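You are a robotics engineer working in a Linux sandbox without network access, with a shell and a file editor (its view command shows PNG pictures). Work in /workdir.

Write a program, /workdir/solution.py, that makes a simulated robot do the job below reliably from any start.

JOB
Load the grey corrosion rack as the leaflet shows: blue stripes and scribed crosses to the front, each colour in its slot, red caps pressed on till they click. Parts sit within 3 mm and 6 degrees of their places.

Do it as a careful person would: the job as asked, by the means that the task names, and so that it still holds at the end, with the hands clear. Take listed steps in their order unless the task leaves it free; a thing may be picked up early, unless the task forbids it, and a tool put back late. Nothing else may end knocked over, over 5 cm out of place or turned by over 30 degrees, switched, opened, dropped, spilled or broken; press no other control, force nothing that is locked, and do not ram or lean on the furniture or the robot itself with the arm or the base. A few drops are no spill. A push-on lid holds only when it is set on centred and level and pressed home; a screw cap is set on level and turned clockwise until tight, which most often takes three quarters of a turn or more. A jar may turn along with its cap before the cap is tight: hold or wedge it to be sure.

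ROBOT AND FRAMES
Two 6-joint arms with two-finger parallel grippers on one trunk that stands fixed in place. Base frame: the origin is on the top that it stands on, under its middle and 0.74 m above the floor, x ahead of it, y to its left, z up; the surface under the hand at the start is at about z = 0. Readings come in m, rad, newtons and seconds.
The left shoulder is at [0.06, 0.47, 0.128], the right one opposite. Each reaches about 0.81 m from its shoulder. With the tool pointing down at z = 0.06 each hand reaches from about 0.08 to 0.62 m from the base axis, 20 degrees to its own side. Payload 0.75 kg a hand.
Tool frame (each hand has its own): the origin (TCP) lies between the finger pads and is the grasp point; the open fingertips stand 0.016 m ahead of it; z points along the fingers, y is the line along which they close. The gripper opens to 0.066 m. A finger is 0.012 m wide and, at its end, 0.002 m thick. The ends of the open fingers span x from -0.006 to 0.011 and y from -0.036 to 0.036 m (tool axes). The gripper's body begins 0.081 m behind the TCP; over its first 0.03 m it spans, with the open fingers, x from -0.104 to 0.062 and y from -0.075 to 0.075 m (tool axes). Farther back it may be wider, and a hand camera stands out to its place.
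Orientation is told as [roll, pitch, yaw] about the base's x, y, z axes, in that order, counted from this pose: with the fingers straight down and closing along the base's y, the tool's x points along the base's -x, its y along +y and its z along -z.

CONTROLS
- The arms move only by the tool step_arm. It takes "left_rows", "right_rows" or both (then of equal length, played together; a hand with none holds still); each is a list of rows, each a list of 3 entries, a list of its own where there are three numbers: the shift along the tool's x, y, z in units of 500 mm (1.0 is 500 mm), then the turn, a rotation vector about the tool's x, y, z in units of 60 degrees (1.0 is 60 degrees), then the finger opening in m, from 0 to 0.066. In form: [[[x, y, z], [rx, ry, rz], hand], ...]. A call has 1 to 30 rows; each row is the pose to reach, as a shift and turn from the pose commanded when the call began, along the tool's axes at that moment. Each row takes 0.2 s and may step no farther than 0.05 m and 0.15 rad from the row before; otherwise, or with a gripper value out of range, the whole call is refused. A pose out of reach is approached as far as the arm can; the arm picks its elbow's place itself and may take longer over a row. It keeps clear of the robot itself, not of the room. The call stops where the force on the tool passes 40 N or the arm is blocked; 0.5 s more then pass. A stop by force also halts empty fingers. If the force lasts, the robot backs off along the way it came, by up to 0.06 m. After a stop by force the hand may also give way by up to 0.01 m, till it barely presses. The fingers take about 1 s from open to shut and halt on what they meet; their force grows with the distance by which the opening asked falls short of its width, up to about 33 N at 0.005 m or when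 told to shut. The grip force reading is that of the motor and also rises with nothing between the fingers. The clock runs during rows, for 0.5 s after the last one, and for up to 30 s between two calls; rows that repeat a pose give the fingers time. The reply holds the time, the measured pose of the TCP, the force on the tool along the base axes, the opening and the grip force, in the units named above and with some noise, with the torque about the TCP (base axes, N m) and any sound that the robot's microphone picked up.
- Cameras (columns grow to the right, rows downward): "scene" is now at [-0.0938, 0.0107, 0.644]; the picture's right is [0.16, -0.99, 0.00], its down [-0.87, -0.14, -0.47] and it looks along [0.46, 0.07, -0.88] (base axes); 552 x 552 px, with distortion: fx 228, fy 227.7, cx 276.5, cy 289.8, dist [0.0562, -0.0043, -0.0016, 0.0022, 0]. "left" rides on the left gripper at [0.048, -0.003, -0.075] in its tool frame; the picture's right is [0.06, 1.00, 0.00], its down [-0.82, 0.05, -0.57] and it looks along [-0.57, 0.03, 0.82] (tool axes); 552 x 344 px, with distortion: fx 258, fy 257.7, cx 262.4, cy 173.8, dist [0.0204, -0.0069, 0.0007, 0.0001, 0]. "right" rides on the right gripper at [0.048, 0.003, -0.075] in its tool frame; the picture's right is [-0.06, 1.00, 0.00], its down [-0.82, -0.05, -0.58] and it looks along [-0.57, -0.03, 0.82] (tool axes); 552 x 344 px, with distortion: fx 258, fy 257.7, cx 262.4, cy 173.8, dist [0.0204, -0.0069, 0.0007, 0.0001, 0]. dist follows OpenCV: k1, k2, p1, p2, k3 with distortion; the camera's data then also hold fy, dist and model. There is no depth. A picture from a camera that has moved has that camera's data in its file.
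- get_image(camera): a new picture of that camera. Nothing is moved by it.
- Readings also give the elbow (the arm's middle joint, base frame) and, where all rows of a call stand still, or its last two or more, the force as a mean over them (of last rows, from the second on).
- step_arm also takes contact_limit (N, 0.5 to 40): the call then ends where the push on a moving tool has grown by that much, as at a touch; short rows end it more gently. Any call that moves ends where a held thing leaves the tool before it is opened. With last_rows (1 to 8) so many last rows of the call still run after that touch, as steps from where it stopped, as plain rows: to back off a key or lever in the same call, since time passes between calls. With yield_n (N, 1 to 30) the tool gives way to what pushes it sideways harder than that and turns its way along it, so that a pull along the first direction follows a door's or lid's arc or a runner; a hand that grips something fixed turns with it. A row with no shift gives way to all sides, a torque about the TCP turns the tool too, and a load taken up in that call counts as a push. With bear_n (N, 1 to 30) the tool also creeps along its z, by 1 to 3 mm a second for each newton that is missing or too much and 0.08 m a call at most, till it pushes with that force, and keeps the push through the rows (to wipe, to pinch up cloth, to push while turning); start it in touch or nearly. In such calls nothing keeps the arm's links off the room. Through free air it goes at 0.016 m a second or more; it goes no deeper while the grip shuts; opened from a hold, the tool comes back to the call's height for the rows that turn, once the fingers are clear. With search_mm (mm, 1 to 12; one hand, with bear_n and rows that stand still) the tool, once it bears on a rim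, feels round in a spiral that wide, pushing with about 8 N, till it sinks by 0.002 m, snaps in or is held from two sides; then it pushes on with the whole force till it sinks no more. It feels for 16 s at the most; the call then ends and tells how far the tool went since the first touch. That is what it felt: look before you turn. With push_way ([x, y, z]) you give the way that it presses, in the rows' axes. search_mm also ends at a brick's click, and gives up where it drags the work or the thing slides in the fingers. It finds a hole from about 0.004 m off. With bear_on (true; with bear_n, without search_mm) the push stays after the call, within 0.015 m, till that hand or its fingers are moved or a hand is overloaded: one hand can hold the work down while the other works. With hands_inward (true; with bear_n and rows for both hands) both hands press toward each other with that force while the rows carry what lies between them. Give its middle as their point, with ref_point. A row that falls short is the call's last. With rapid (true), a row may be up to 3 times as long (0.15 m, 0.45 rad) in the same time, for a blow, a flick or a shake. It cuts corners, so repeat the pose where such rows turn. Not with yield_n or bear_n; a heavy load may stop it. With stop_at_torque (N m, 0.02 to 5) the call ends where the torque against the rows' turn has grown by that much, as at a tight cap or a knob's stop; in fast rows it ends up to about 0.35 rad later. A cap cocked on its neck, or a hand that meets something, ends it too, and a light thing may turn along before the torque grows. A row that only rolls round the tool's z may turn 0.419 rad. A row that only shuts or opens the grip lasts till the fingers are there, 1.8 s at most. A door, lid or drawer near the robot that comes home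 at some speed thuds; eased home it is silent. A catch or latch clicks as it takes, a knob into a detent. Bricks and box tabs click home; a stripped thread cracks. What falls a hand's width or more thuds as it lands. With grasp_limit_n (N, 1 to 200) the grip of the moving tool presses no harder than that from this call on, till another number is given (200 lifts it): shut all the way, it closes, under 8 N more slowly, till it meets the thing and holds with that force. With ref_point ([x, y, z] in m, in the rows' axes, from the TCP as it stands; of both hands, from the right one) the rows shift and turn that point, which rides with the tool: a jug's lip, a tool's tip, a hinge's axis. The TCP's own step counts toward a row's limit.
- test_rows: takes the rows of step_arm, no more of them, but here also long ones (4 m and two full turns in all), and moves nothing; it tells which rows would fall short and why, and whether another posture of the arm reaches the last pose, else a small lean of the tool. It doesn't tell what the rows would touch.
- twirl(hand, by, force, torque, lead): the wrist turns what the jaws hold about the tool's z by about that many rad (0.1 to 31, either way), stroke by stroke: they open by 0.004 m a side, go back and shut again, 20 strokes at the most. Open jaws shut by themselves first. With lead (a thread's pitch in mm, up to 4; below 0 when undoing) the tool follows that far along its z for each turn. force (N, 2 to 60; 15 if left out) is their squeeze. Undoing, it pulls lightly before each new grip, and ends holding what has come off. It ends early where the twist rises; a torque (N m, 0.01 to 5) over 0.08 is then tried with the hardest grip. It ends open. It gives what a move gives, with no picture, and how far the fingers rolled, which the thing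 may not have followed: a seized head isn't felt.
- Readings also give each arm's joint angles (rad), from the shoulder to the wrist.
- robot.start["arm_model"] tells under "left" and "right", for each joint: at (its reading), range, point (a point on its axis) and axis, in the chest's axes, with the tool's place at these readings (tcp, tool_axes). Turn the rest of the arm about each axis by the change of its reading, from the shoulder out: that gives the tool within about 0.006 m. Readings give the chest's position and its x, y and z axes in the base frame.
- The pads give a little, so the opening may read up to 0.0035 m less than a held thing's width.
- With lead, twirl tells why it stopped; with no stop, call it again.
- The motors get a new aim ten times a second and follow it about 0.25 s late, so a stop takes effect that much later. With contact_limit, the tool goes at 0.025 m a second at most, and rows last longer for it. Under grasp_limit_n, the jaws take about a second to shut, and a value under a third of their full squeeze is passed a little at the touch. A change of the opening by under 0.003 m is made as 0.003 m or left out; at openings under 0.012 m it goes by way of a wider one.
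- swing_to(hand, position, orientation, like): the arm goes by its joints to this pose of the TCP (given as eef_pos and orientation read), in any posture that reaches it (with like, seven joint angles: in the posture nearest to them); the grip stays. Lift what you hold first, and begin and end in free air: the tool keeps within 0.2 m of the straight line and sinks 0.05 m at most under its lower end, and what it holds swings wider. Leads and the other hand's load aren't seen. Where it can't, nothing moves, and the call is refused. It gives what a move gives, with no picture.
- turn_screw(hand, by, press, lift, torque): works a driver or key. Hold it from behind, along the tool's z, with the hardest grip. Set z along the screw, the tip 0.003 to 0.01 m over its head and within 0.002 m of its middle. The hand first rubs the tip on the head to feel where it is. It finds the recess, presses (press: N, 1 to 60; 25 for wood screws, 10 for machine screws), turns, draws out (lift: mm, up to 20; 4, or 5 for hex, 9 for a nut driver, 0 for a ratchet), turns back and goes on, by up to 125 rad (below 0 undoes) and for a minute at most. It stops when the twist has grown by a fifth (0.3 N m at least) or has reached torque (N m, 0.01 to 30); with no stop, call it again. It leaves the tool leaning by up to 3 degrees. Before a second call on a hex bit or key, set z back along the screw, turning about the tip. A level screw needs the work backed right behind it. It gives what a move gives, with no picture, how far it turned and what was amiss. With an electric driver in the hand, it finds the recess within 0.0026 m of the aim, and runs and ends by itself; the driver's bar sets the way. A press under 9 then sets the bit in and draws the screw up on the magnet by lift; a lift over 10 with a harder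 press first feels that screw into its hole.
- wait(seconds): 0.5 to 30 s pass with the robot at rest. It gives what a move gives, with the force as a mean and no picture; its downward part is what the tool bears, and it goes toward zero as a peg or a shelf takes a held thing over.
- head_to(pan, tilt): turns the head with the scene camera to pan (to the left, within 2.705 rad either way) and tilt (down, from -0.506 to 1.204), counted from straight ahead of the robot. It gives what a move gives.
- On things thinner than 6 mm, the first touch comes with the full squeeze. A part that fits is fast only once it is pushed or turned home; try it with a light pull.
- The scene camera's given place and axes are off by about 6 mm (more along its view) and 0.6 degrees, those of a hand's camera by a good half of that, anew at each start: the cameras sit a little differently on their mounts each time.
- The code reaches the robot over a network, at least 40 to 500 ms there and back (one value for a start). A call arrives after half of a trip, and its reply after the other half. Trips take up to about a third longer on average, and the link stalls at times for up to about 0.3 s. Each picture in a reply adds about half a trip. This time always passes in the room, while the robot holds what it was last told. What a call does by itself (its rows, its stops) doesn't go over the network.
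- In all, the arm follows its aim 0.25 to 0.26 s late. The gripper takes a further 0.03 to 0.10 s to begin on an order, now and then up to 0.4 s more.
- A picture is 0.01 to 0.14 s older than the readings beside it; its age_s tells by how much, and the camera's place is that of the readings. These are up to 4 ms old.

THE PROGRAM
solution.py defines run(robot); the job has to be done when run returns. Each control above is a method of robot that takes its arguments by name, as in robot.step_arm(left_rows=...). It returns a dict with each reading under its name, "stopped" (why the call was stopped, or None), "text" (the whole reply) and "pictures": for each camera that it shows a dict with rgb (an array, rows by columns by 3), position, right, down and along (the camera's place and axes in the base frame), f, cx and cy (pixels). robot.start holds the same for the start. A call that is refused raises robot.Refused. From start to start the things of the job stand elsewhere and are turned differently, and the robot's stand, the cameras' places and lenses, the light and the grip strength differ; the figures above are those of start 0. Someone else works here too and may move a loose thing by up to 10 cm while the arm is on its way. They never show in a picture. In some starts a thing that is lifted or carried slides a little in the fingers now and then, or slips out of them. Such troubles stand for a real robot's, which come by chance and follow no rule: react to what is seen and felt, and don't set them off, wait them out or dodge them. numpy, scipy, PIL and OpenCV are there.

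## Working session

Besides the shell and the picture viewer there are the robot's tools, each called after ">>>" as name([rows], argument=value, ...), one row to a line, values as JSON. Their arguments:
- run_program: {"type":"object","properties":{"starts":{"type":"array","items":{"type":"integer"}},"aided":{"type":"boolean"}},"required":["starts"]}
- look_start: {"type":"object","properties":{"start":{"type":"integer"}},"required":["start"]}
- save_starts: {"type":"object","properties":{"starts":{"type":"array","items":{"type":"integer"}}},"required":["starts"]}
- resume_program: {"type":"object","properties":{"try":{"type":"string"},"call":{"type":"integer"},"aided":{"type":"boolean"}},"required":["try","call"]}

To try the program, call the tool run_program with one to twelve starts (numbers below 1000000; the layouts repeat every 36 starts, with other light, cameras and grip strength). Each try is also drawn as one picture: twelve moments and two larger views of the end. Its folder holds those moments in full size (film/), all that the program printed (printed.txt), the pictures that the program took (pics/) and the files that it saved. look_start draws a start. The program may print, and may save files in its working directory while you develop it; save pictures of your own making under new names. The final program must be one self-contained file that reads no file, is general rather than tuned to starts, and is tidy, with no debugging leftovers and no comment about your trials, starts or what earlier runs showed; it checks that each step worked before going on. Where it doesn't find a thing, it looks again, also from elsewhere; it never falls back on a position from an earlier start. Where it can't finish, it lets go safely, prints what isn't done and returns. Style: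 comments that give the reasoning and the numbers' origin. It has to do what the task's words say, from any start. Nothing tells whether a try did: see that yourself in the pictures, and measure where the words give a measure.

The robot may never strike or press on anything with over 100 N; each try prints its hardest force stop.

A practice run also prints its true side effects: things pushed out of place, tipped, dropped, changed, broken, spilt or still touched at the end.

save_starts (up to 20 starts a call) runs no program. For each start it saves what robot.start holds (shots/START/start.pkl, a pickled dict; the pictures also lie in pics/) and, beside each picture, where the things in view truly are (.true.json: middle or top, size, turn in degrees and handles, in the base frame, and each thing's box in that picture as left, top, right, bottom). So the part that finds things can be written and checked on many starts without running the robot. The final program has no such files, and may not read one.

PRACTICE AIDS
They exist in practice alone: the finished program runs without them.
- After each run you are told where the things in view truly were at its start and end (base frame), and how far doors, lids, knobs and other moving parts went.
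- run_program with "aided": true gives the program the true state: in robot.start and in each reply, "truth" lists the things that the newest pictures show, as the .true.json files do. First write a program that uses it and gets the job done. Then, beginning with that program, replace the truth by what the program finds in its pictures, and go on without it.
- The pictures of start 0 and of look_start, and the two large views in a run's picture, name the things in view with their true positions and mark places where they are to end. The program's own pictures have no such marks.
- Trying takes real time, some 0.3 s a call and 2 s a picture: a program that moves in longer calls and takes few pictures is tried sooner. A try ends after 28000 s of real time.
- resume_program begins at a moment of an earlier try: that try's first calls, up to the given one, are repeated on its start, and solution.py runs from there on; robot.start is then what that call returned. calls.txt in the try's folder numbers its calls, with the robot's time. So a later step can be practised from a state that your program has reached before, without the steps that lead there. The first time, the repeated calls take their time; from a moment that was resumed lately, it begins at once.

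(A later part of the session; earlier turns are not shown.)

```bash
cd /workdir && tail -8 src/p2*; echo ------; head -42 src/p3*; echo ------; cat src/p4* 
```

```text
    def grips(self, width):
        """The pads give, so the opening reads about 1 mm less than the width of what they hold."""
        return abs(self.gap + 0.7 * MM - width) < 2.5 * MM and self.gap > 0.5 * MM

    def relax(self):
        """Aim at where the arm is, so that it neither presses nor springs when it lets go."""
        self.send([self.q - self.lag(self.q)[0]])
------
from p2_arm import *


# ----------------------------------------------------------------------------------------------
# Models of the things. All sizes were measured in close-up pictures and are written in mm.
# A thing's frame: z up from its foot, x to its rear, y to its left.
# ----------------------------------------------------------------------------------------------

class Shape:
    """Boxes and upright cones, with points sampled along the edges that show in a picture."""

    def __init__(self, step=3):
        self.step = step
        self.points, self.tangents = np.zeros((0, 3)), np.zeros((0, 3))
        self.boxes, self.cones = [], []

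    def _add(self, points, tangents):
        self.points = np.vstack([self.points, points * MM])
        self.tangents = np.vstack([self.tangents, tangents])
        return self

    def line(self, a, b):
        a, b = np.array(a, float), np.array(b, float)
        n = max(1, round(np.linalg.norm(b - a) / self.step))
        return self._add(a + (np.arange(n)[:, None] + 0.5) / n * (b - a), [unit(b - a)] * n)

    def rectangle(self, x0, x1, y0, y1, z):
        corners = [(x0, y0, z), (x1, y0, z), (x1, y1, z), (x0, y1, z)]
        for k in range(4):
            self.line(corners[k - 1], corners[k])
        return self

    def ring(self, x, y, z, r):
        a = np.linspace(0, 2 * np.pi, int(np.clip(2.5 * r, 10, 48)), endpoint=False)
        c, s = np.cos(a), np.sin(a)
        return self._add(np.c_[x + r * c, y + r * s, z + 0 * a], np.c_[-s, c, 0 * a])

    def box(self, x0, x1, y0, y1, z0, z1, edges=True):
        self.boxes.append(np.array([[x0, y0, z0], [x1, y1, z1]]) * MM)
        if edges:
            self.rectangle(x0, x1, y0, y1, z0).rectangle(x0, x1, y0, y1, z1)
            for x in (x0, x1):
------
from p3_things import *


# ----------------------------------------------------------------------------------------------
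# Pictures: colours, and fitting the models' edges to them
# ----------------------------------------------------------------------------------------------

PANEL_COLOURS = ("red", "yellow", "green", "black")


def ramp(x, low, high):
    return np.clip((x - low) / (high - low), 0, 1)


class View:
    def __init__(self, picture):
        self.height, self.width = picture["rgb"].shape[:2]
        self.focal = np.array([picture["f"], picture.get("fy", picture["f"])])
        self.centre = np.array([picture["cx"], picture["cy"]])
        self.distortion = np.array(picture.get("dist", np.zeros(5)), float)
        U, _, V = np.linalg.svd(np.c_[picture["right"], picture["down"], picture["along"]])
        self.T = pose(U @ V, picture["position"])
        self.rgb = cv2.GaussianBlur(picture["rgb"].astype(np.float32), (0, 0), 0.7)
        self.dx = cv2.Sobel(self.rgb, -1, 1, 0, scale=1 / 8)
        self.dy = cv2.Sobel(self.rgb, -1, 0, 1, scale=1 / 8)
        self.free = np.ones((self.height, self.width), bool)
        self.colours, self.layers = {}, {}
        self.limbs = []             # parts of the other arm, which may hide things

    @property
    def eye(self):
        return self.T[:3, 3]

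    def pixels(self, points):
        """Pixels of points given in the camera's frame."""
        x, y = np.clip(points[:, :2] / points[:, 2:].clip(1e-3), -2, 2).T
        k1, k2, p1, p2, k3 = self.distortion
        r = x * x + y * y
        gain = 1 + r * (k1 + r * (k2 + r * k3))
        return np.stack([x * gain + 2 * p1 * x * y + p2 * (r + 2 * x * x),
                         y * gain + 2 * p2 * x * y + p1 * (r + 2 * y * y)], 1) * self.focal + self.centre

    def project(self, points):
        return self.pixels(apply(inv(self.T), np.reshape(points, (-1, 3))))

    def rays(self, uv):
        K = np.array([[self.focal[0], 0, self.centre[0]], [0, self.focal[1], self.centre[1]], UP])
        xy = cv2.undistortPoints(np.array(uv, float).reshape(-1, 1, 2), K, self.distortion)[:, 0]
        return np.c_[xy, np.ones(len(xy))] @ self.T[:3, :3].T

    def on_level(self, uv, z):
        """Where the pixels' rays meet the level z."""
        rays = self.rays(uv)
        return self.eye + rays * (z - self.eye[2]) / rays[:, 2:].clip(None, -1e-3)

    def lookup(self, image, uv):
        u, v = np.round(uv[..., 0]).astype(int), np.round(uv[..., 1]).astype(int)
        return image[v.clip(0, self.height - 1), u.clip(0, self.width - 1)]

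    def sees(self, uv, border=2):
        inside = (uv >= border) & (uv < (self.width - 1 - border, self.height - 1 - border))
        return inside.all(-1) & self.lookup(self.free, uv)

    def paint(self, hulls, grow=0):
        """Mask of the convex bodies with these corner points."""
        mask = np.zeros((self.height, self.width), np.uint8)
        for corners in hulls:
            points = apply(inv(self.T), corners)
            if points[:, 2].max() > 0.01:
                outline = cv2.convexHull(np.round(self.pixels(points) * 8).astype(np.int32))
                cv2.fillConvexPoly(mask, outline, 1, shift=3)
        if grow:
            mask = cv2.dilate(mask, cv2.getStructuringElement(cv2.MORPH_ELLIPSE, (2 * grow + 1,) * 2))
        return mask > 0

    def covered_by(self, things, grow=0):
        return self.paint([apply(t.T, hull) for t in things for hull in t.shape.hulls], grow)

    def without(self, things):
        """This picture with the things blanked out."""
        view = copy(self)
        view.free, view.layers = self.free & ~self.covered_by(things, 1), {}
        return view

    def mask_fingers(self, tcp, gap, grow):
        hulls = []
        for side in (1, -1):
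            sections = [[(x, side * (gap / 2 + y), s[0]) for x in s[1:3] for y in s[3:5]]
                        for s in FINGER * MM]
            hulls += [apply(tcp, a + b) for a, b in zip(sections, sections[1:])]
        self.free = ~self.paint(hulls, grow)

    def set_colours(self, table):
        """Colours are judged as ratios to the table's, which takes out cast and exposure.
        The bounds lie between the clusters that the things' pixels form in these ratios."""
        r, g, b = np.moveaxis(np.log((self.rgb + 4) / (table + 4)), -1, 0).astype(np.float32)
        u, v, light = r - g, g - b, np.log((self.rgb.sum(-1) + 12) / (table.sum() + 12))
        c = self.colours
        c["red"] = ramp(u, 0.25, 0.65) * ramp(0.45 * u - v, -0.1, 0.05)
        c["orange"] = ramp(u - 0.2 * v, 0.27, 0.4) * ramp(v - 0.45 * u, 0, 0.15) * ramp(u + v, 0.7, 1.1)
        c["yellow"] = ramp(v, 0.5, 0.9) * ramp(-u, -0.5, -0.38)
        c["green"] = ramp(-u, 0.15, 0.45) * ramp(v, 0, 0.15)
        c["blue"] = ramp(-v, 0.22, 0.4)
        c["black"] = ramp(-light, 0.8, 1.2) * ramp(-np.hypot(u, v), -0.55, -0.4)
        c["grey"] = ramp(-v, 0.025, 0.07) * ramp(-light, 0.08, 0.25) * ramp(light, -1.5, -1.2)
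        c["cream"] = ramp(u + v, 0.06, 0.12) * ramp(-u - v, -0.4, -0.3) * ramp(light, -0.3, -0.1)
        c["white"] = ramp(light, -0.1, 0.4)
        c["bright"] = ramp(light, 0.12, 0.28)
        c["panel"] = np.max([c[name] for name in PANEL_COLOURS], 0)
        c["wood or panel"] = np.maximum(c["panel"], ramp(u + v, 0.2, 0.4) * ramp(-light, 0.2, 0.5))

    def edges_of(self, thing, others):
        """The thing's edge points that show: in the base frame, as pixels, and their normals."""
        T = thing.T
        points, tangents = thing.shape.edges(apply(inv(T), self.eye))
        points, tangents = apply(T, points), tangents @ T[:3, :3].T
        uv = self.project(points)
        shown = self.sees(uv) & ((points - self.eye) @ self.T[:3, 2] > 0.02)
        way = thing.middle - self.eye
        reach = thing.shape.radius / np.linalg.norm(way)
        for other in {thing, *others, *self.limbs}:
            to_other = other.middle - self.eye
            if angle(way, to_other) < 1.5 * (reach + other.shape.radius / np.linalg.norm(to_other)):
                back = inv(other.T)
                shown[shown] = ~other.shape.hides(apply(back, points[shown]), apply(back, self.eye))
        along = self.project(points[shown] + tangents[shown] * 1e-4) - uv[shown]
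        along /= np.linalg.norm(along, axis=1, keepdims=True) + 1e-12
        return points[shown], uv[shown], along[:, ::-1] * (1, -1)

    def unexplained(self, things):
        """Mask of the sharp edges that none of the things accounts for."""
        flat = [t for t in things if t.kind in (RACK, TRAY)]
        known = self.covered_by([t for t in things + self.limbs if t not in flat], 3).astype(np.uint8)
        for thing in flat:
            for spot in self.edges_of(thing, things)[1]:
                cv2.circle(known, tuple(spot.astype(int).tolist()), 5, 1, -1)
        sharp = (np.sqrt((self.dx ** 2 + self.dy ** 2).mean(-1)) > 5) & (known == 0)
        return cv2.morphologyEx(sharp.astype(np.uint8), cv2.MORPH_CLOSE, np.ones((5, 5))) > 0

    def match(self, uv, normals, reach):
        """For each edge point: how far along its normal the picture's edge lies, and a weight."""
        offsets = np.arange(-reach - 1, reach + 1.01, 0.5)
        spots = uv[:, None] + offsets[:, None] * normals[:, None]
        slope = 0
        for k in (-1, 0, 1):
            grid = (spots + k * normals[:, None, ::-1] * (1, -1)).astype(np.float32)
            for image, n in ((self.dx, normals[:, None, :1]), (self.dy, normals[:, None, 1:])):
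                slope = slope + cv2.remap(image, grid, None, cv2.INTER_LINEAR) * n / 3
        slope = np.sqrt((slope ** 2).mean(-1)) * self.sees(spots, 1)
        before, mid, after = slope[:, :-2], slope[:, 1:-1], slope[:, 2:]
        peak = (mid >= before) & (mid > after) & (before > 0) & (after > 0)
        best = (peak * mid / (mid + 6) * np.exp(-(offsets[1:-1] / reach) ** 2)).argmax(1)
        peak, a, b, c = (x[np.arange(len(best)), best] for x in (peak, before, mid, after))
        miss = offsets[best + 1] + 0.25 * (a - c) / np.minimum(a - 2 * b + c, -1e-6)
        # The grain gives slopes of up to about 1.5 grey levels a pixel.
        return miss * peak, peak * (b > 1.5) * b * b / (b * b + 9)

    def evidence(self, colour, blur):
        """Four images for correlation: edge direction (doubled angle) and the colour's slope."""
        if (colour, blur) not in self.layers:
            power = (self.dx ** 2 + self.dy ** 2).mean(-1) + 1e-6
            weight = 1 / ((np.sqrt(power) + 3) * np.sqrt(power))
            layers = [(self.dx ** 2 - self.dy ** 2).mean(-1) * weight,
                      (2 * self.dx * self.dy).mean(-1) * weight]
            for order in ((1, 0), (0, 1)):
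                layers.append(cv2.Sobel(self.colours[colour], cv2.CV_32F, *order, scale=3 / 8)
                              if colour else 0 * weight)
            image = np.dstack(layers).astype(np.float32) * self.free[..., None]
            self.layers[colour, blur] = cv2.GaussianBlur(image, (0, 0), blur) * np.float32(blur ** 0.5)
        return self.layers[colour, blur]

    def best_shift(self, group, others, reach):
        """The shift in the picture that lays the group's edges best on it, and a score."""
        found = [self.edges_of(thing, others) for thing in group]
        uv, normals = np.vstack([f[1] for f in found]), np.vstack([f[2] for f in found])
        if len(uv) < 8:
            return 0.0, np.zeros(2)
        # On the outline, the thing's colour has to grow towards the inside.
        mask = self.covered_by(group).astype(np.float32)
        inward = self.lookup(mask, uv + 2 * normals) - self.lookup(mask, uv - 2 * normals)
        nx, ny = normals.T
        spots = np.round(uv).astype(int)
        low, size = spots.min(0), np.ptp(spots, axis=0) + 1
        kernel = np.zeros((size[1], size[0], 4), np.float32)
        np.add.at(kernel, tuple((spots - low).T[::-1]),
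                  np.c_[nx * nx - ny * ny, 2 * nx * ny, inward * nx, inward * ny] / (len(uv) + 10))
        image = self.evidence(group[0].colour, int(1 + size.max() / 130))
        image = cv2.copyMakeBorder(image, *[reach] * 4, cv2.BORDER_CONSTANT)
        window = image[low[1]:low[1] + size[1] + 2 * reach, low[0]:low[0] + size[0] + 2 * reach]
        _, score, _, spot = cv2.minMaxLoc(cv2.matchTemplate(window, kernel, cv2.TM_CCORR))
        return score, np.array(spot, float) - reach


def search(view, group, others, reach, yaws=(0,)):
    """Slide and turn the group's first thing on its level to where it fits the picture best."""
    thing = group[0]
    start, middle = thing.T, thing.middle
    pixels = int(np.clip(reach * view.focal[0] / np.linalg.norm(middle - view.eye), 3, 120))
    results = []
    for yaw in yaws:
        thing.T = at(*middle, yaw) @ at(*-middle) @ start
        score, shift = view.best_shift(group, others, pixels)
        step = view.on_level(view.project(middle) + shift, middle[2])[0] - middle
        results.append((score, shifted(thing.T, step)))
    score, thing.T = max(results, key=lambda result: result[0])
    return score


def sweep(views, thing, others, pads, count=3):
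    """The few poses of a held thing that fit the pictures best, of all to which it can slide
    (10 mm) and swing between the pads. The steps move no point of it by more than 2 mm."""
    extent = np.linalg.norm(apply(inv(pads) @ thing.T, thing.shape.corners), axis=1).max()
    swings, slides = np.arange(-12, 13) * min(2 * MM / extent, 3 * DEG), np.arange(-5, 6) * 2 * MM
    moves = np.array([pose(rot_y(a), (x, 0, z)) for a, x, z in product(swings, slides, slides)])
    moves, score = pads @ moves @ inv(pads), np.zeros(len(moves))
    for view in views:
        points, _, normals = view.edges_of(thing, others)
        every = len(points) // 150 + 1
        points, (nx, ny) = points[::every], normals[::every].T
        moved = points @ moves[:, :3, :3].transpose(0, 2, 1) + moves[:, None, :3, 3]
        blur = int(1.5 + 0.5 * MM * view.focal[0] / np.linalg.norm(thing.middle - view.eye))
        found = view.lookup(view.evidence(None, blur), view.project(moved).reshape(len(moves), -1, 2))
        score += (found[..., 0] @ (nx * nx - ny * ny) + found[..., 1] @ (2 * nx * ny)) / (len(points) + 20)
    peaks = np.flatnonzero(maximum_filter(score.reshape(len(swings), len(slides), -1), 3).ravel() == score)
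    return [moves[k] @ thing.T for k in peaks[np.argsort(-score[peaks])[:count]]]


def fit(views, group, others, frame, spread, reaches=(4, 3, 2, 1.5, 1.5), expected=None):
    """Move the group's first thing till the edges lie on those in the pictures (Gauss-Newton,
    with outliers weighted down). It is expected at `expected`, give or take `spread` in the axes
    of `frame`. Returns the share of the edge points that were found, and the information matrix."""
    thing = group[0]
    expected = thing.T if expected is None else expected
    x = difference(frame, thing.T @ inv(expected) @ frame)
    prior = np.diag(1 / np.array(spread) ** 2)
    share, information = 0.0, prior * 0
    for reach in reaches:
        rows, misses, weights = [], [], []
        for view in views:
            for member in group:
                points, uv, normals = view.edges_of(member, others)
                if len(points):
                    miss, weight = view.match(uv, normals, reach)
                    moves = [nudged(frame, step) @ inv(frame) for step in np.eye(6) * 1e-5]
                    rows.append(np.array([((view.project(apply(move, points)) - uv) * normals).sum(1)
                                          for move in moves]).T / 1e-5)
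                    misses.append(miss)
                    weights.append(weight)
        if not rows:
            return 0.0, prior * 0
        J, miss, weight = np.vstack(rows), np.concatenate(misses), np.concatenate(weights)
        step = np.zeros(6)
        for k in range(5):
            scale = max(reach / (2 + k), 0.5)
            # Neighbouring points share their errors, so each counts for less than one.
            w = 0.3 * weight / (1 + ((miss - J @ step) / scale) ** 2) ** 2 / scale ** 2
            information = J.T @ (J * w[:, None])
            step = np.linalg.solve(information + prior, J.T @ (w * miss) - prior @ x)
        x += step
        thing.T = nudged(frame, x) @ inv(frame) @ expected
        share = ((weight > 0.25) & (np.abs(miss - J @ step) < 1)).sum() / (len(miss) + 5)
    return share, information
```

```bash
cd /workdir && cat src/p5* src/p6*
```

```text
from p4_vision import *


# ----------------------------------------------------------------------------------------------
# Finding things in one picture
# ----------------------------------------------------------------------------------------------

TABLE_LOW, TABLE_HIGH = np.array([-0.1, -0.7]), np.array([0.85, 0.7])     # the part that is searched
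ON_LEVEL = (0.02, 0.02, 0.3 * MM, 0.002, 0.002, 0.3)       # free to slide and turn, but resting


def on_table(points):
    return ((points[..., :2] > TABLE_LOW) & (points[..., :2] < TABLE_HIGH)).all(-1)


def support(things, point):
    """The flat thing under this point (None for the table), and the height of its top."""
    for thing in things:
        top = {RACK: RACK_TOP, TRAY: TRAY_TOP}.get(thing.kind)
        if top and np.all(np.abs(apply(inv(thing.T), point)[:2]) < thing.shape.boxes[0][1, :2]):
            return thing, top * MM
    return None, 0.0


def group_of(thing, things):
    """The thing, with those that sit in it so snugly that their edges show its place too."""
    snug = {STAND: PANEL, RACK: BAR}.get(thing.kind)
    return [thing] + [t for t in things if t.carrier is thing and t.seat and t.kind is snug]


def blobs(view, mask, kind):
    """Middles of the patches in the mask that could be a thing of this kind, largest first."""
    joined = cv2.morphologyEx((mask & view.free).astype(np.uint8), cv2.MORPH_CLOSE, np.ones((3, 3)))
    _, _, stats, centres = cv2.connectedComponentsWithStats(joined)
    height = apply(kind.rests[0], kind.shape.middle)[2]
    sides = np.sort(np.ptp(kind.shape.corners, axis=0))
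    found = []
    for area, uv in zip(stats[1:, cv2.CC_STAT_AREA], centres[1:]):
        point = view.on_level(uv, height)[0]
        scale = view.focal[0] / ((point - view.eye) @ view.T[:3, 2])
        if on_table(point) and 0.08 < area / (sides[1] * sides[2] * scale ** 2) < 5:
            found.append((area, tuple(uv)))
    return [np.array(uv) for _, uv in sorted(found, reverse=True)]


def coverage(view, thing, others):
    """How much of the thing's outline in the picture is filled with its colour."""
    if thing.colour is None:
        return 0.5
    points = np.vstack([apply(thing.T, hull.mean(0) + share * (hull - hull.mean(0)))
                        for hull in thing.shape.hulls for share in (0.2, 0.45, 0.7)])
    shown = view.sees(view.project(points))
    for other in others + view.limbs:
        if other is not thing and other is not thing.carrier:
            back = inv(other.T)
            shown &= ~other.shape.hides(apply(back, points), apply(back, view.eye))
    return view.lookup(view.colours[thing.colour], view.project(points))[shown].sum() / (shown.sum() + 1)


def plausibility(view, thing, others):
    """Less than 1 if little of the thing shows, or if it would be stuck in another."""
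    edges = len(thing.shape.edges(apply(inv(thing.T), view.eye))[0])
    skin = apply(thing.T, thing.kind.skin)
    stuck = any(other.shape.distance(apply(inv(other.T), skin)).min() < -4 * MM - other.doubt / 2
                for other in others if other.carrier is not thing)
    return min(1, len(view.edges_of(thing, others)[0]) / (0.3 * edges)) * (0.4 if stuck else 1)


def recognise(view, thing, things, uv, reach):
    """Try each way in which the thing can rest near this pixel; keep the best, return its score."""
    kind, group = thing.kind, group_of(thing, things)
    others = [t for t in things if t is not thing]
    step, results = 10 * DEG, []
    for rest in kind.rests:
        middle = apply(rest, kind.shape.middle)
        carrier, level = support(others, view.on_level(uv, middle[2] + 0.01)[0])
        if kind in (RACK, TRAY, STAND, LEAFLET):
            carrier, level = None, 0.0
        point = view.on_level(uv, middle[2] + level)[0]
        upright, trials = kind.turned and abs(rest[2, 2]) > 0.9, []
        for yaw in [0] if upright else np.arange(-kind.swivel * DEG, kind.swivel * DEG, step):
            thing.put(at(*point, yaw) @ at(*-middle) @ rest, carrier)
            trials.append((search(view, group, others, reach), thing.T))
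        scores = np.array([score for score, _ in trials])
        peaks = np.flatnonzero(maximum_filter(scores, 3, mode="wrap") == scores)
        for T in [trials[k][1] for k in peaks[np.argsort(-scores[peaks])[:4]]]:
            thing.put(T, carrier)
            search(view, group, others, reach / 3, [0] if upright else np.linspace(-step, step, 5) / 2)
            score = fit([view], group, others, at(*thing.middle), ON_LEVEL)[0] / 2
            score = (score + view.best_shift(group, others, 1)[0]) * plausibility(view, thing, others)
            # From afar, a standing funnel looks much like one that lies a little farther off.
            results.append((score * (1.15 if upright and kind is FUNNEL else 1), thing.T, carrier))
    score, T, carrier = max(results, key=lambda result: result[0])
    thing.put(T, carrier)
    return score


def discover(view, thing, things, tries=3):
    """Look for the thing at the largest patches of its colour, with all that could be taken for it
    blanked out. Returns a score, pose and carrier for each patch, the best first."""
    alike = {CAP: (FUNNEL, PANEL), BAR: (TRAY,), PANEL: (CAP, FUNNEL, STAND)}.get(thing.kind, ())
    others = [t for t in things if t is not thing and t.carrier is not thing]
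    known = [t for t in others if t.kind in (thing.kind, *alike)]
    # The leaflet has pictures of all parts. Only a funnel is tall enough to show in front of it.
    known += [Thing(LEAFLET, t.T @ at(z=0.07 * (thing.kind is FUNNEL))) for t in others if t.kind is LEAFLET]
    if thing.colour:
        mask = view.colours["bright" if thing.kind is BAR else thing.colour] > (0.3 if thing.kind is CAP else 0.5)
    else:
        mask = view.unexplained(others)
    mask &= ~view.covered_by(known + [Thing(MOUNTS, STANDING)], 2)
    view, results = view.without(known), []
    for uv in blobs(view, mask, thing.kind)[:tries]:
        score = recognise(view, thing, things, uv, max(0.6 * thing.shape.radius, 0.012))
        results.append((score, thing.T, thing.carrier))
    return sorted(results, key=lambda result: -result[0])


def sample(view, image, thing, points, others):
    """Mean of the image at those points of the thing (mm) that show; nan if too few do."""
    points = apply(thing.T, np.array(points) * MM)
    uv = view.project(points)
    shown = view.sees(uv)
    for other in others:
        back = inv(other.T)
        shown &= ~other.shape.hides(apply(back, points), apply(back, view.eye))
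    return view.lookup(image, uv)[shown].mean(0) if shown.mean() > 0.3 else np.nan


def read_stripe(view, bar, others):
    """Turn the bar's frame so that the blue stripe is at its front. The stripe is 1.5 mm thick
    and reaches the top, so from behind it still shows as a blue line."""
    blue = cv2.dilate(view.colours["blue"], np.ones((3, 3)))
    front, back = (np.nanmax([0] + [sample(view, blue, bar, [(x, y, z) for y in range(-100, 101, 5)], others)
                                    for z in (13, 22)]) for x in (-16, 16))
    if back > front:
        bar.T = bar.T @ at(0.8 * MM, yaw=np.pi)
    return abs(front - back) > 0.15


def read_panel(view, panel, others):
    """Read the panel's colour, and turn its frame so that the cross is at its front. The cross
    is the only thing on a panel that has much blue in it."""
    x = np.sign(apply(inv(panel.T), view.eye)[0])
    plain = [(x, y, z) for y, z in product((-4, 0, 4), (60, 65, 70))]
    plain += [(x, y, z) for y, z in product((-20, -16, 16, 20), (42, 45, 48))]
    cross = [(x, 0.73 * s * d, 46.5 + d) for s, d in product((1, -1), range(-16, 17, 2))]
    shares = [sample(view, view.colours[name], panel, plain, others) for name in PANEL_COLOURS]
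    blue = cv2.dilate(view.rgb[..., 2], np.ones((3, 3)))
    contrast = sample(view, blue, panel, cross, others) / sample(view, blue, panel, plain, others)
    face_on = abs(unit(view.eye - panel.middle) @ panel.T[:3, 0])
    if not (np.max(shares) > 0.4 and contrast > 0 and face_on > 0.25):
        return False
    panel.colour = PANEL_COLOURS[np.argmax(shares)]
    if (contrast > 1.25) != (x < 0):
        panel.T = panel.T @ at(yaw=np.pi)
    return True
from p5_find import *


# ----------------------------------------------------------------------------------------------
# Planning: grasps, postures and ways that keep clear of everything
# ----------------------------------------------------------------------------------------------

# Least room kept round the fingers and round the rest of the arm in slow, straight moves, and
# round everything on the way between places. The arm follows a straight line to about 1.5 mm.
FINGER_ROOM, BODY_ROOM, TRAVEL_ROOM = 1.5 * MM, 4 * MM, 18 * MM
APPROACH = 0.06         # the open hand comes and goes this far along its own axis
HOVER = 0.022           # a part is measured this far above the mouth of its seat
CEILING = 0.36          # high enough to carry anything over the loaded rack
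CAMERA = np.array([0.048, 0, -0.0745])
SIGHT = np.array([-np.sin(20 * DEG), 0, np.cos(20 * DEG)])     # the fingers hide least this way

HARDEST = 18.0          # a comfortable plan costs 0 to 4; one dearer than this is not tried

# A way to hold a kind: its width there, the squeeze (N), the points of it that may lie between the
# pads (y, z), how far beyond the TCP, the room on each side of it for the open fingers, the hand's
# slant against its axis, the headings of that slant and the hand's spins (degrees), and a cost.
# Earlier choices are preferred.
Grip = namedtuple("Grip", "width force points depths plays slants headings spins cost",
                  defaults=[range(0, 91, 15), [0], [0, 180], 0.0])
GRIPS = {
    ROD: [Grip(12, 25, [(0, 64), (0, 52)], [4, 12], [9, 4])],
    CAP: [Grip(15, 16, [(0, 11)], [7, 10, 13], [7, 3.5]),
          Grip(20, 12, [(0, 10)], [11, 13], [6, 3], [90], spins=[90, -90], cost=4)],       # by its ends
    TUBE: [Grip(24, 20, [(0, 80), (0, 60)], [4, 8], [9, 4])],
    FUNNEL: [Grip(54, 12, [(0, 67)], [2, 9], [6], range(0, 76, 15)),
             Grip(8, 15, [(0, 23)], [9, 12], [8, 4], [75, 90, 105], cost=4)],              # by its spout
    BAR: [Grip(31, 33, [(0, 13), (30, 13), (-30, 13)], [6, 10], [9, 4], [0, 10, 20, 30, 40, 48], [90, -90])],
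    PANEL: [Grip(2, 33, [(0, 62), (12, 62), (-12, 62)], [4, 10], [13, 7], range(0, 51, 10), [90, -90]),
            Grip(50, 25, [(0, 62), (0, 52)], [12], [7, 4], [90, 75, 60], [0, 180], cost=5)],   # by its edges
}
# Masses (kg), from how far the arm sinks under them; the other parts are too light to matter.
MASS = {ROD: 0.03, TUBE: 0.02, BAR: 0.17, PANEL: 0.02}

Grasp = namedtuple("Grasp", "cost local opening grip")      # local: the thing in the tool frame
Station = namedtuple("Station", "cost q place")             # where the fingers close or open
Plan = namedtuple("Plan", "cost arm thing grasp pick seat put")


class Room:
    """The things as obstacles, as they stand at this moment."""

    def __init__(self, things, floor=0.0):
        self.things, self.floor = things, floor
        self.backs = [inv(thing.T) for thing in things]
        corners = [apply(thing.T, thing.shape.corners) for thing in things]
        self.low = np.array([c.min(0) - thing.doubt for c, thing in zip(corners, things)])
        self.high = np.array([c.max(0) + thing.doubt for c, thing in zip(corners, things)])

    def gap(self, points, most):
        """The least distance of the points from anything, if under `most`."""
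        least = min(most, points[:, 2].min() - self.floor)
        low, high = self.low - most, self.high + most
        for k in np.flatnonzero(((low < points.max(0)) & (high > points.min(0))).all(1)):
            near, thing = points[((points > low[k]) & (points < high[k])).all(1)], self.things[k]
            if len(near):
                least = min(least, thing.shape.distance(apply(self.backs[k], near)).min() - thing.doubt)
        return least

    def spare(self, arm, q, opening, most, held=None):
        """How much more than the least room the arm has at q; below 0 if too little."""
        parts = arm_parts(arm, q, opening)[:4]
        if held:
            parts.append((held.kind, parts[2][1] @ held.local))
        for (kind, T), room in zip(parts, (FINGER_ROOM, FINGER_ROOM, BODY_ROOM, BODY_ROOM, 0)):
            most = self.gap(apply(T, kind.skin), most + room) - room
            if most < 0:
                break
        return most

    def free(self, arm, q):
        return self.spare(arm, q, arm.gap, TRAVEL_ROOM, arm.held) > TRAVEL_ROOM - 1e-6

    def allows(self, arm, a, b):
        """Is the straight way in joint space free? It is tried about every 4 cm."""
        count = int(np.abs(b - a) @ (0.6, 0.6, 0.45, 0.2, 0.25, 0.15) / 0.04) + 3
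        return all(self.free(arm, q) for q in np.linspace(a, b, count)[1:-1])

    def hidden(self, points, eye):
        return np.any([thing.shape.hides(apply(back, points), apply(back, eye))
                       for thing, back in zip(self.things, self.backs)], 0)


def strain(q):
    """Cost of a posture: a stretched or folded elbow and a straight wrist make fine moves hard."""
    if q[2] < 0.55 or abs(q[4]) < 0.2:
        return np.inf
    over = np.array([(1.0 - q[2]) / 0.3, (q[2] - 2.6) / 0.15, (0.45 - abs(q[4])) / 0.15,
                     (q[4] - 2.0) / 0.15]).clip(0)
    return over @ over + 0.15 * q[3] ** 2 + 0.05 * q[5] ** 2 + 1.0 * (q[4] < 0)


def step_up(arm, q, drift=(0, 0, 0)):
    """The posture one rung above q, drawn in where the arm would be stretched, or None."""
    T = shifted(arm.true_pose(q), UP * 0.025 + drift)
    wrist = apply(T, (0, 0, -WRIST_TO_TCP)) - shoulder(arm.hand)
    beyond = np.hypot(*wrist[:2]) - np.sqrt(max(0.592 ** 2 - wrist[2] ** 2, 0))
    T = shifted(T, -np.clip(beyond, 0, 0.03) * unit(wrist * (1, 1, 0)))
    return next((n for n in arm.solutions(T, 0.03) if np.abs(n - q).max() < 0.5 and abs(n[4]) > 0.12), None)


def ladder(arm, q, room=None):
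    """Postures that lead up from q, edging away from what is in the way. They may start in a
    tight place, but do not make it tighter."""
    spare = lambda n: room.spare(arm, n, arm.gap, TRAVEL_ROOM, arm.held) if room else TRAVEL_ROOM
    rungs, spares = [q], [spare(q)]
    while arm.true_pose(rungs[-1])[2, 3] < CEILING:
        options = []
        for drift in [np.zeros(3)] + [rot_z(a * DEG)[:, 0] * 0.02 for a in range(0, 360, 45)]:
            n = step_up(arm, rungs[-1], drift)
            if n is not None:
                options.append((min(spare(n), spare((n + rungs[-1]) / 2) + 4 * MM) - 0.1 * np.linalg.norm(drift), n))
                if not drift.any() and options[0][0] >= min(TRAVEL_ROOM - 1e-6, spares[-1] - 0.5 * MM):
                    break
        if not options or max(o[0] for o in options) < min(spares[0], 2 * MM) - 3 * MM:
            break
        rungs.append(max(options, key=lambda option: option[0])[1])
        spares.append(spare(rungs[-1]))
    return rungs


def crossing(arm, start, goal, room):
    """Postures that lead up from the start, across as low as is free, and down to the goal. An
    empty hand crosses above the loose parts if it can, in case one of them has been moved."""
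    ladders = [ladder(arm, q, room) for q in (start, goal)]
    above = copy(room)
    for above.floor in [room.floor] if arm.held else [max(room.floor, 0.07), room.floor]:
        ends = [[rungs[:k + 1] for k, q in enumerate(rungs) if above.free(arm, q)] for rungs in ladders]
        for up, down in sorted(product(*ends), key=lambda pair: len(pair[0]) + len(pair[1])):
            if above.allows(arm, up[-1], down[-1]):
                return up[1:] + down[::-1]
    return None


def escapes(arm, room):
    """Short straight moves that give a hand in a tight place more room, as postures."""
    now = room.spare(arm, arm.q, arm.gap, TRAVEL_ROOM, arm.held)
    for way in (-arm.T[:3, 2], unit(UP - arm.T[:3, 2]), UP, unit(shoulder(arm.hand) + UP * 0.3 - arm.T[:3, 3])):
        path = [arm.q]
        for distance in (0.01, 0.02, 0.035, 0.05, 0.07):
            path += [q for q in arm.solutions(shifted(arm.T, way * distance), 0.03)
                     if np.abs(q - path[-1]).max() < 0.5][:1]
        spare = [room.spare(arm, q, arm.gap, TRAVEL_ROOM, arm.held) for q in path[1:]]
        if len(spare) == 5 and min(spare) > min(now, 0) - 1 * MM and spare[-1] > now:
            yield path[1:]


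def route(arm, goal, room):
    """A free way to the goal; if need be, the hand turns at a place high before its shoulder."""
    corners = crossing(arm, arm.q, goal, room)
    for turn in (0.4, -0.2, 0.9):
        if corners is None:
            way = -turn * SIDE[arm.hand]
            via = arm.solutions(tool_pose(apply(at(*shoulder(arm.hand), way), (0.3, 0, 0.22)), way, 0.6))[0]
            first = crossing(arm, arm.q, np.r_[via[:5], arm.q[5]], room)
            second = first and crossing(arm, np.r_[via[:5], goal[5]], goal, room)
            if second and room.allows(arm, first[-1], np.r_[via[:5], goal[5]]):
                corners = first + [np.r_[via[:5], goal[5]]] + second
    return corners


def blind(points):
    """Which points (tool frame) are outside the hand camera's picture or behind the open fingers."""
    x, y, z = (points - CAMERA).T
    down, aside = np.arctan2(-x, z), np.arctan2(np.abs(y), np.hypot(x, z))
    return (down < 3 * DEG) | (aside > 42 * DEG) | (down > 22 * DEG) & (aside > 15 * DEG)


def viewpoints(arm, point, distances, tilts, spins=(0,)):
    """Postures from which the hand's camera looks at the point, each with the camera's place."""
    ahead = heading(point - shoulder(arm.hand))
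    for distance, tilt, turn, spin in product(distances, tilts, range(-180, 180, 30), spins):
        R = tool_pose(point, ahead + turn * DEG, tilt * DEG, spin * DEG)[:3, :3]
        eye = point - distance * R @ SIGHT
        for q in arm.solutions(pose(R, eye - R @ CAMERA)):
            if strain(q) < 2 and q[4] > 0 and abs(q[3]) < 1.6:
                yield q, eye


def grasps(thing):
    """All ways to hold the thing, with a cost for slant and for the later choices."""
    found = []
    for grip in GRIPS[thing.kind]:
        numbered = map(enumerate, (grip.points, grip.depths, grip.plays))
        for ((a, (y, z)), (b, depth), (c, play)), slant, spin in product(product(*numbered), grip.slants, grip.spins):
            cost = grip.cost + ((slant - grip.slants[0]) / 40) ** 2 + 0.4 * (spin * slant > 0)
            for way in grip.headings[:1 + (slant > 0)]:
                tool = tool_pose((0, y * MM, z * MM), way * DEG, slant * DEG, spin * DEG)
                local = at(PAD_MIDDLE_X, 0, depth * MM) @ inv(tool)
                if thing.shape.distance(apply(inv(local), HAND.skin)).min() > BODY_ROOM:
                    found.append(Grasp(cost + 1.5 * (a > 0) + 0.4 * b + c, local, (grip.width + 2 * play) * MM, grip))
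    return sorted(found, key=lambda grasp: grasp.cost)


def turns(kind, base, place):
    """The place, with a round thing turned in all ways that leave the fingers closing level."""
    if not kind.turned:
        return [place]
    upright = abs((base @ place.local)[2, 2]) > 0.9
    return [place._replace(local=place.local @ at(yaw=a * DEG)) for a in range(0, 360, 15 if upright else 180)]


def way_out(T, depth):
    """The direction in which a thing at T comes free."""
    return T[:3, 2] if depth else UP


def stations(arm, grasp, base, places):
    found, back = [], inv(grasp.local)
    for place in places:
        tool = base @ place.local @ back
        if tool[2, 2] < 0.1:
            found += [Station(strain(q) + place.cost, q, place) for q in arm.solutions(tool)]
    return sorted((s for s in found if s.cost < np.inf), key=lambda s: s.cost)


def tightness(arm, grasp, base, station, room):
    """Cost for the lack of room at a station and on the straight ways into and out of it."""
    T = base @ station.place.local
    tool, spare = T @ inv(grasp.local), 8 * MM
    out = way_out(T, station.place.depth) * (station.place.depth + HOVER)
    for step, shares in ((-APPROACH * tool[:3, 2], (0, 0.15, 0.35, 0.65, 1)), (out, (0.3, 0.65, 1))):
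        q = station.q
        for share in shares:
            found = [n for n in arm.solutions(shifted(tool, share * step), 0.05)
                     if np.abs(n - q).max() < 0.6 and n[2] > 0.45 and abs(n[4]) > 0.15]
            if not found:
                return np.inf
            q = found[0]
            spare = room.spare(arm, q, grasp.opening, spare)
            if spare < 0:
                return np.inf
    return 2.5 * (1 - spare / (8 * MM)) ** 2


class Moves:
    """Plans for moving one thing. What is found out for a grasp at one seat serves for all plans."""

    def __init__(self, arms, thing, obstacles):
        self.thing, self.room = thing, Room([t for t in obstacles if t is not thing])
        self.here = Seat(thing.kind, thing, STANDING, thing.seat.home.depth / MM if thing.seat else 0)
        self.choices = list(product(grasps(thing), arms))
        self.in_hand = [(arm.grasp._replace(cost=0.0, local=thing.local), arm) for arm in arms if arm.held is thing]
        self.reached, self.best = {}, {}

    def reach(self, grasp, arm, seat, taking):
        """The postures for taking the thing from the seat or putting it there, room apart."""
        key = id(grasp), arm, seat, taking
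        if key not in self.reached:
            base = seat.pose(STANDING)
            places = [p for place in ([seat.home] if taking else seat.entries) for p in turns(seat.kind, base, place)]
            self.reached[key] = stations(arm, grasp, base, places)
        return self.reached[key]

    def station(self, grasp, arm, seat, taking):
        """The cheapest of these postures with the room counted in, or None."""
        key = id(grasp), arm, seat, taking
        if key not in self.best:
            best = Station(HARDEST, None, None)
            for station in self.reach(grasp, arm, seat, taking):
                if station.cost < best.cost:
                    cost = station.cost + tightness(arm, grasp, seat.pose(STANDING), station, self.room)
                    best = station._replace(cost=cost) if cost < best.cost else best
            self.best[key] = best if best.place else None
        return self.best[key]

    def can_take(self):
        return bool(self.in_hand) or any(self.station(*choice, self.here, True) for choice in self.choices)

    def plan(self, seat, limit, source=None):
        """The cheapest way under `limit` to bring the thing to the seat, or None. It is taken from
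        the seat `source` if that is given, else from where it is, which may be in a hand."""
        held, best = self.in_hand and not source, None
        ends = [(seat, False)] if held else [(seat, False), (source, True)] if source else [(self.here, True), (seat, False)]
        for grasp, arm in self.in_hand if held else self.choices:
            cost = grasp.cost + 4.0 * sum(a is arm and s is seat and np.allclose(local, grasp.local, atol=0.05)
                                          for a, local, s in self.thing.failures)
            if cost >= limit or not all(self.reach(grasp, arm, *end) for end in ends):
                continue
            if cost + sum(self.reach(grasp, arm, *end)[0].cost for end in ends) < limit and all(
                    self.station(grasp, arm, *end) for end in ends):
                chosen = {end[1]: self.station(grasp, arm, *end) for end in ends}
                cost += sum(station.cost for station in chosen.values())
                if cost < limit:
                    best, limit = Plan(cost, arm, self.thing, grasp, chosen.get(True), seat, chosen[False]), cost
        return best
```

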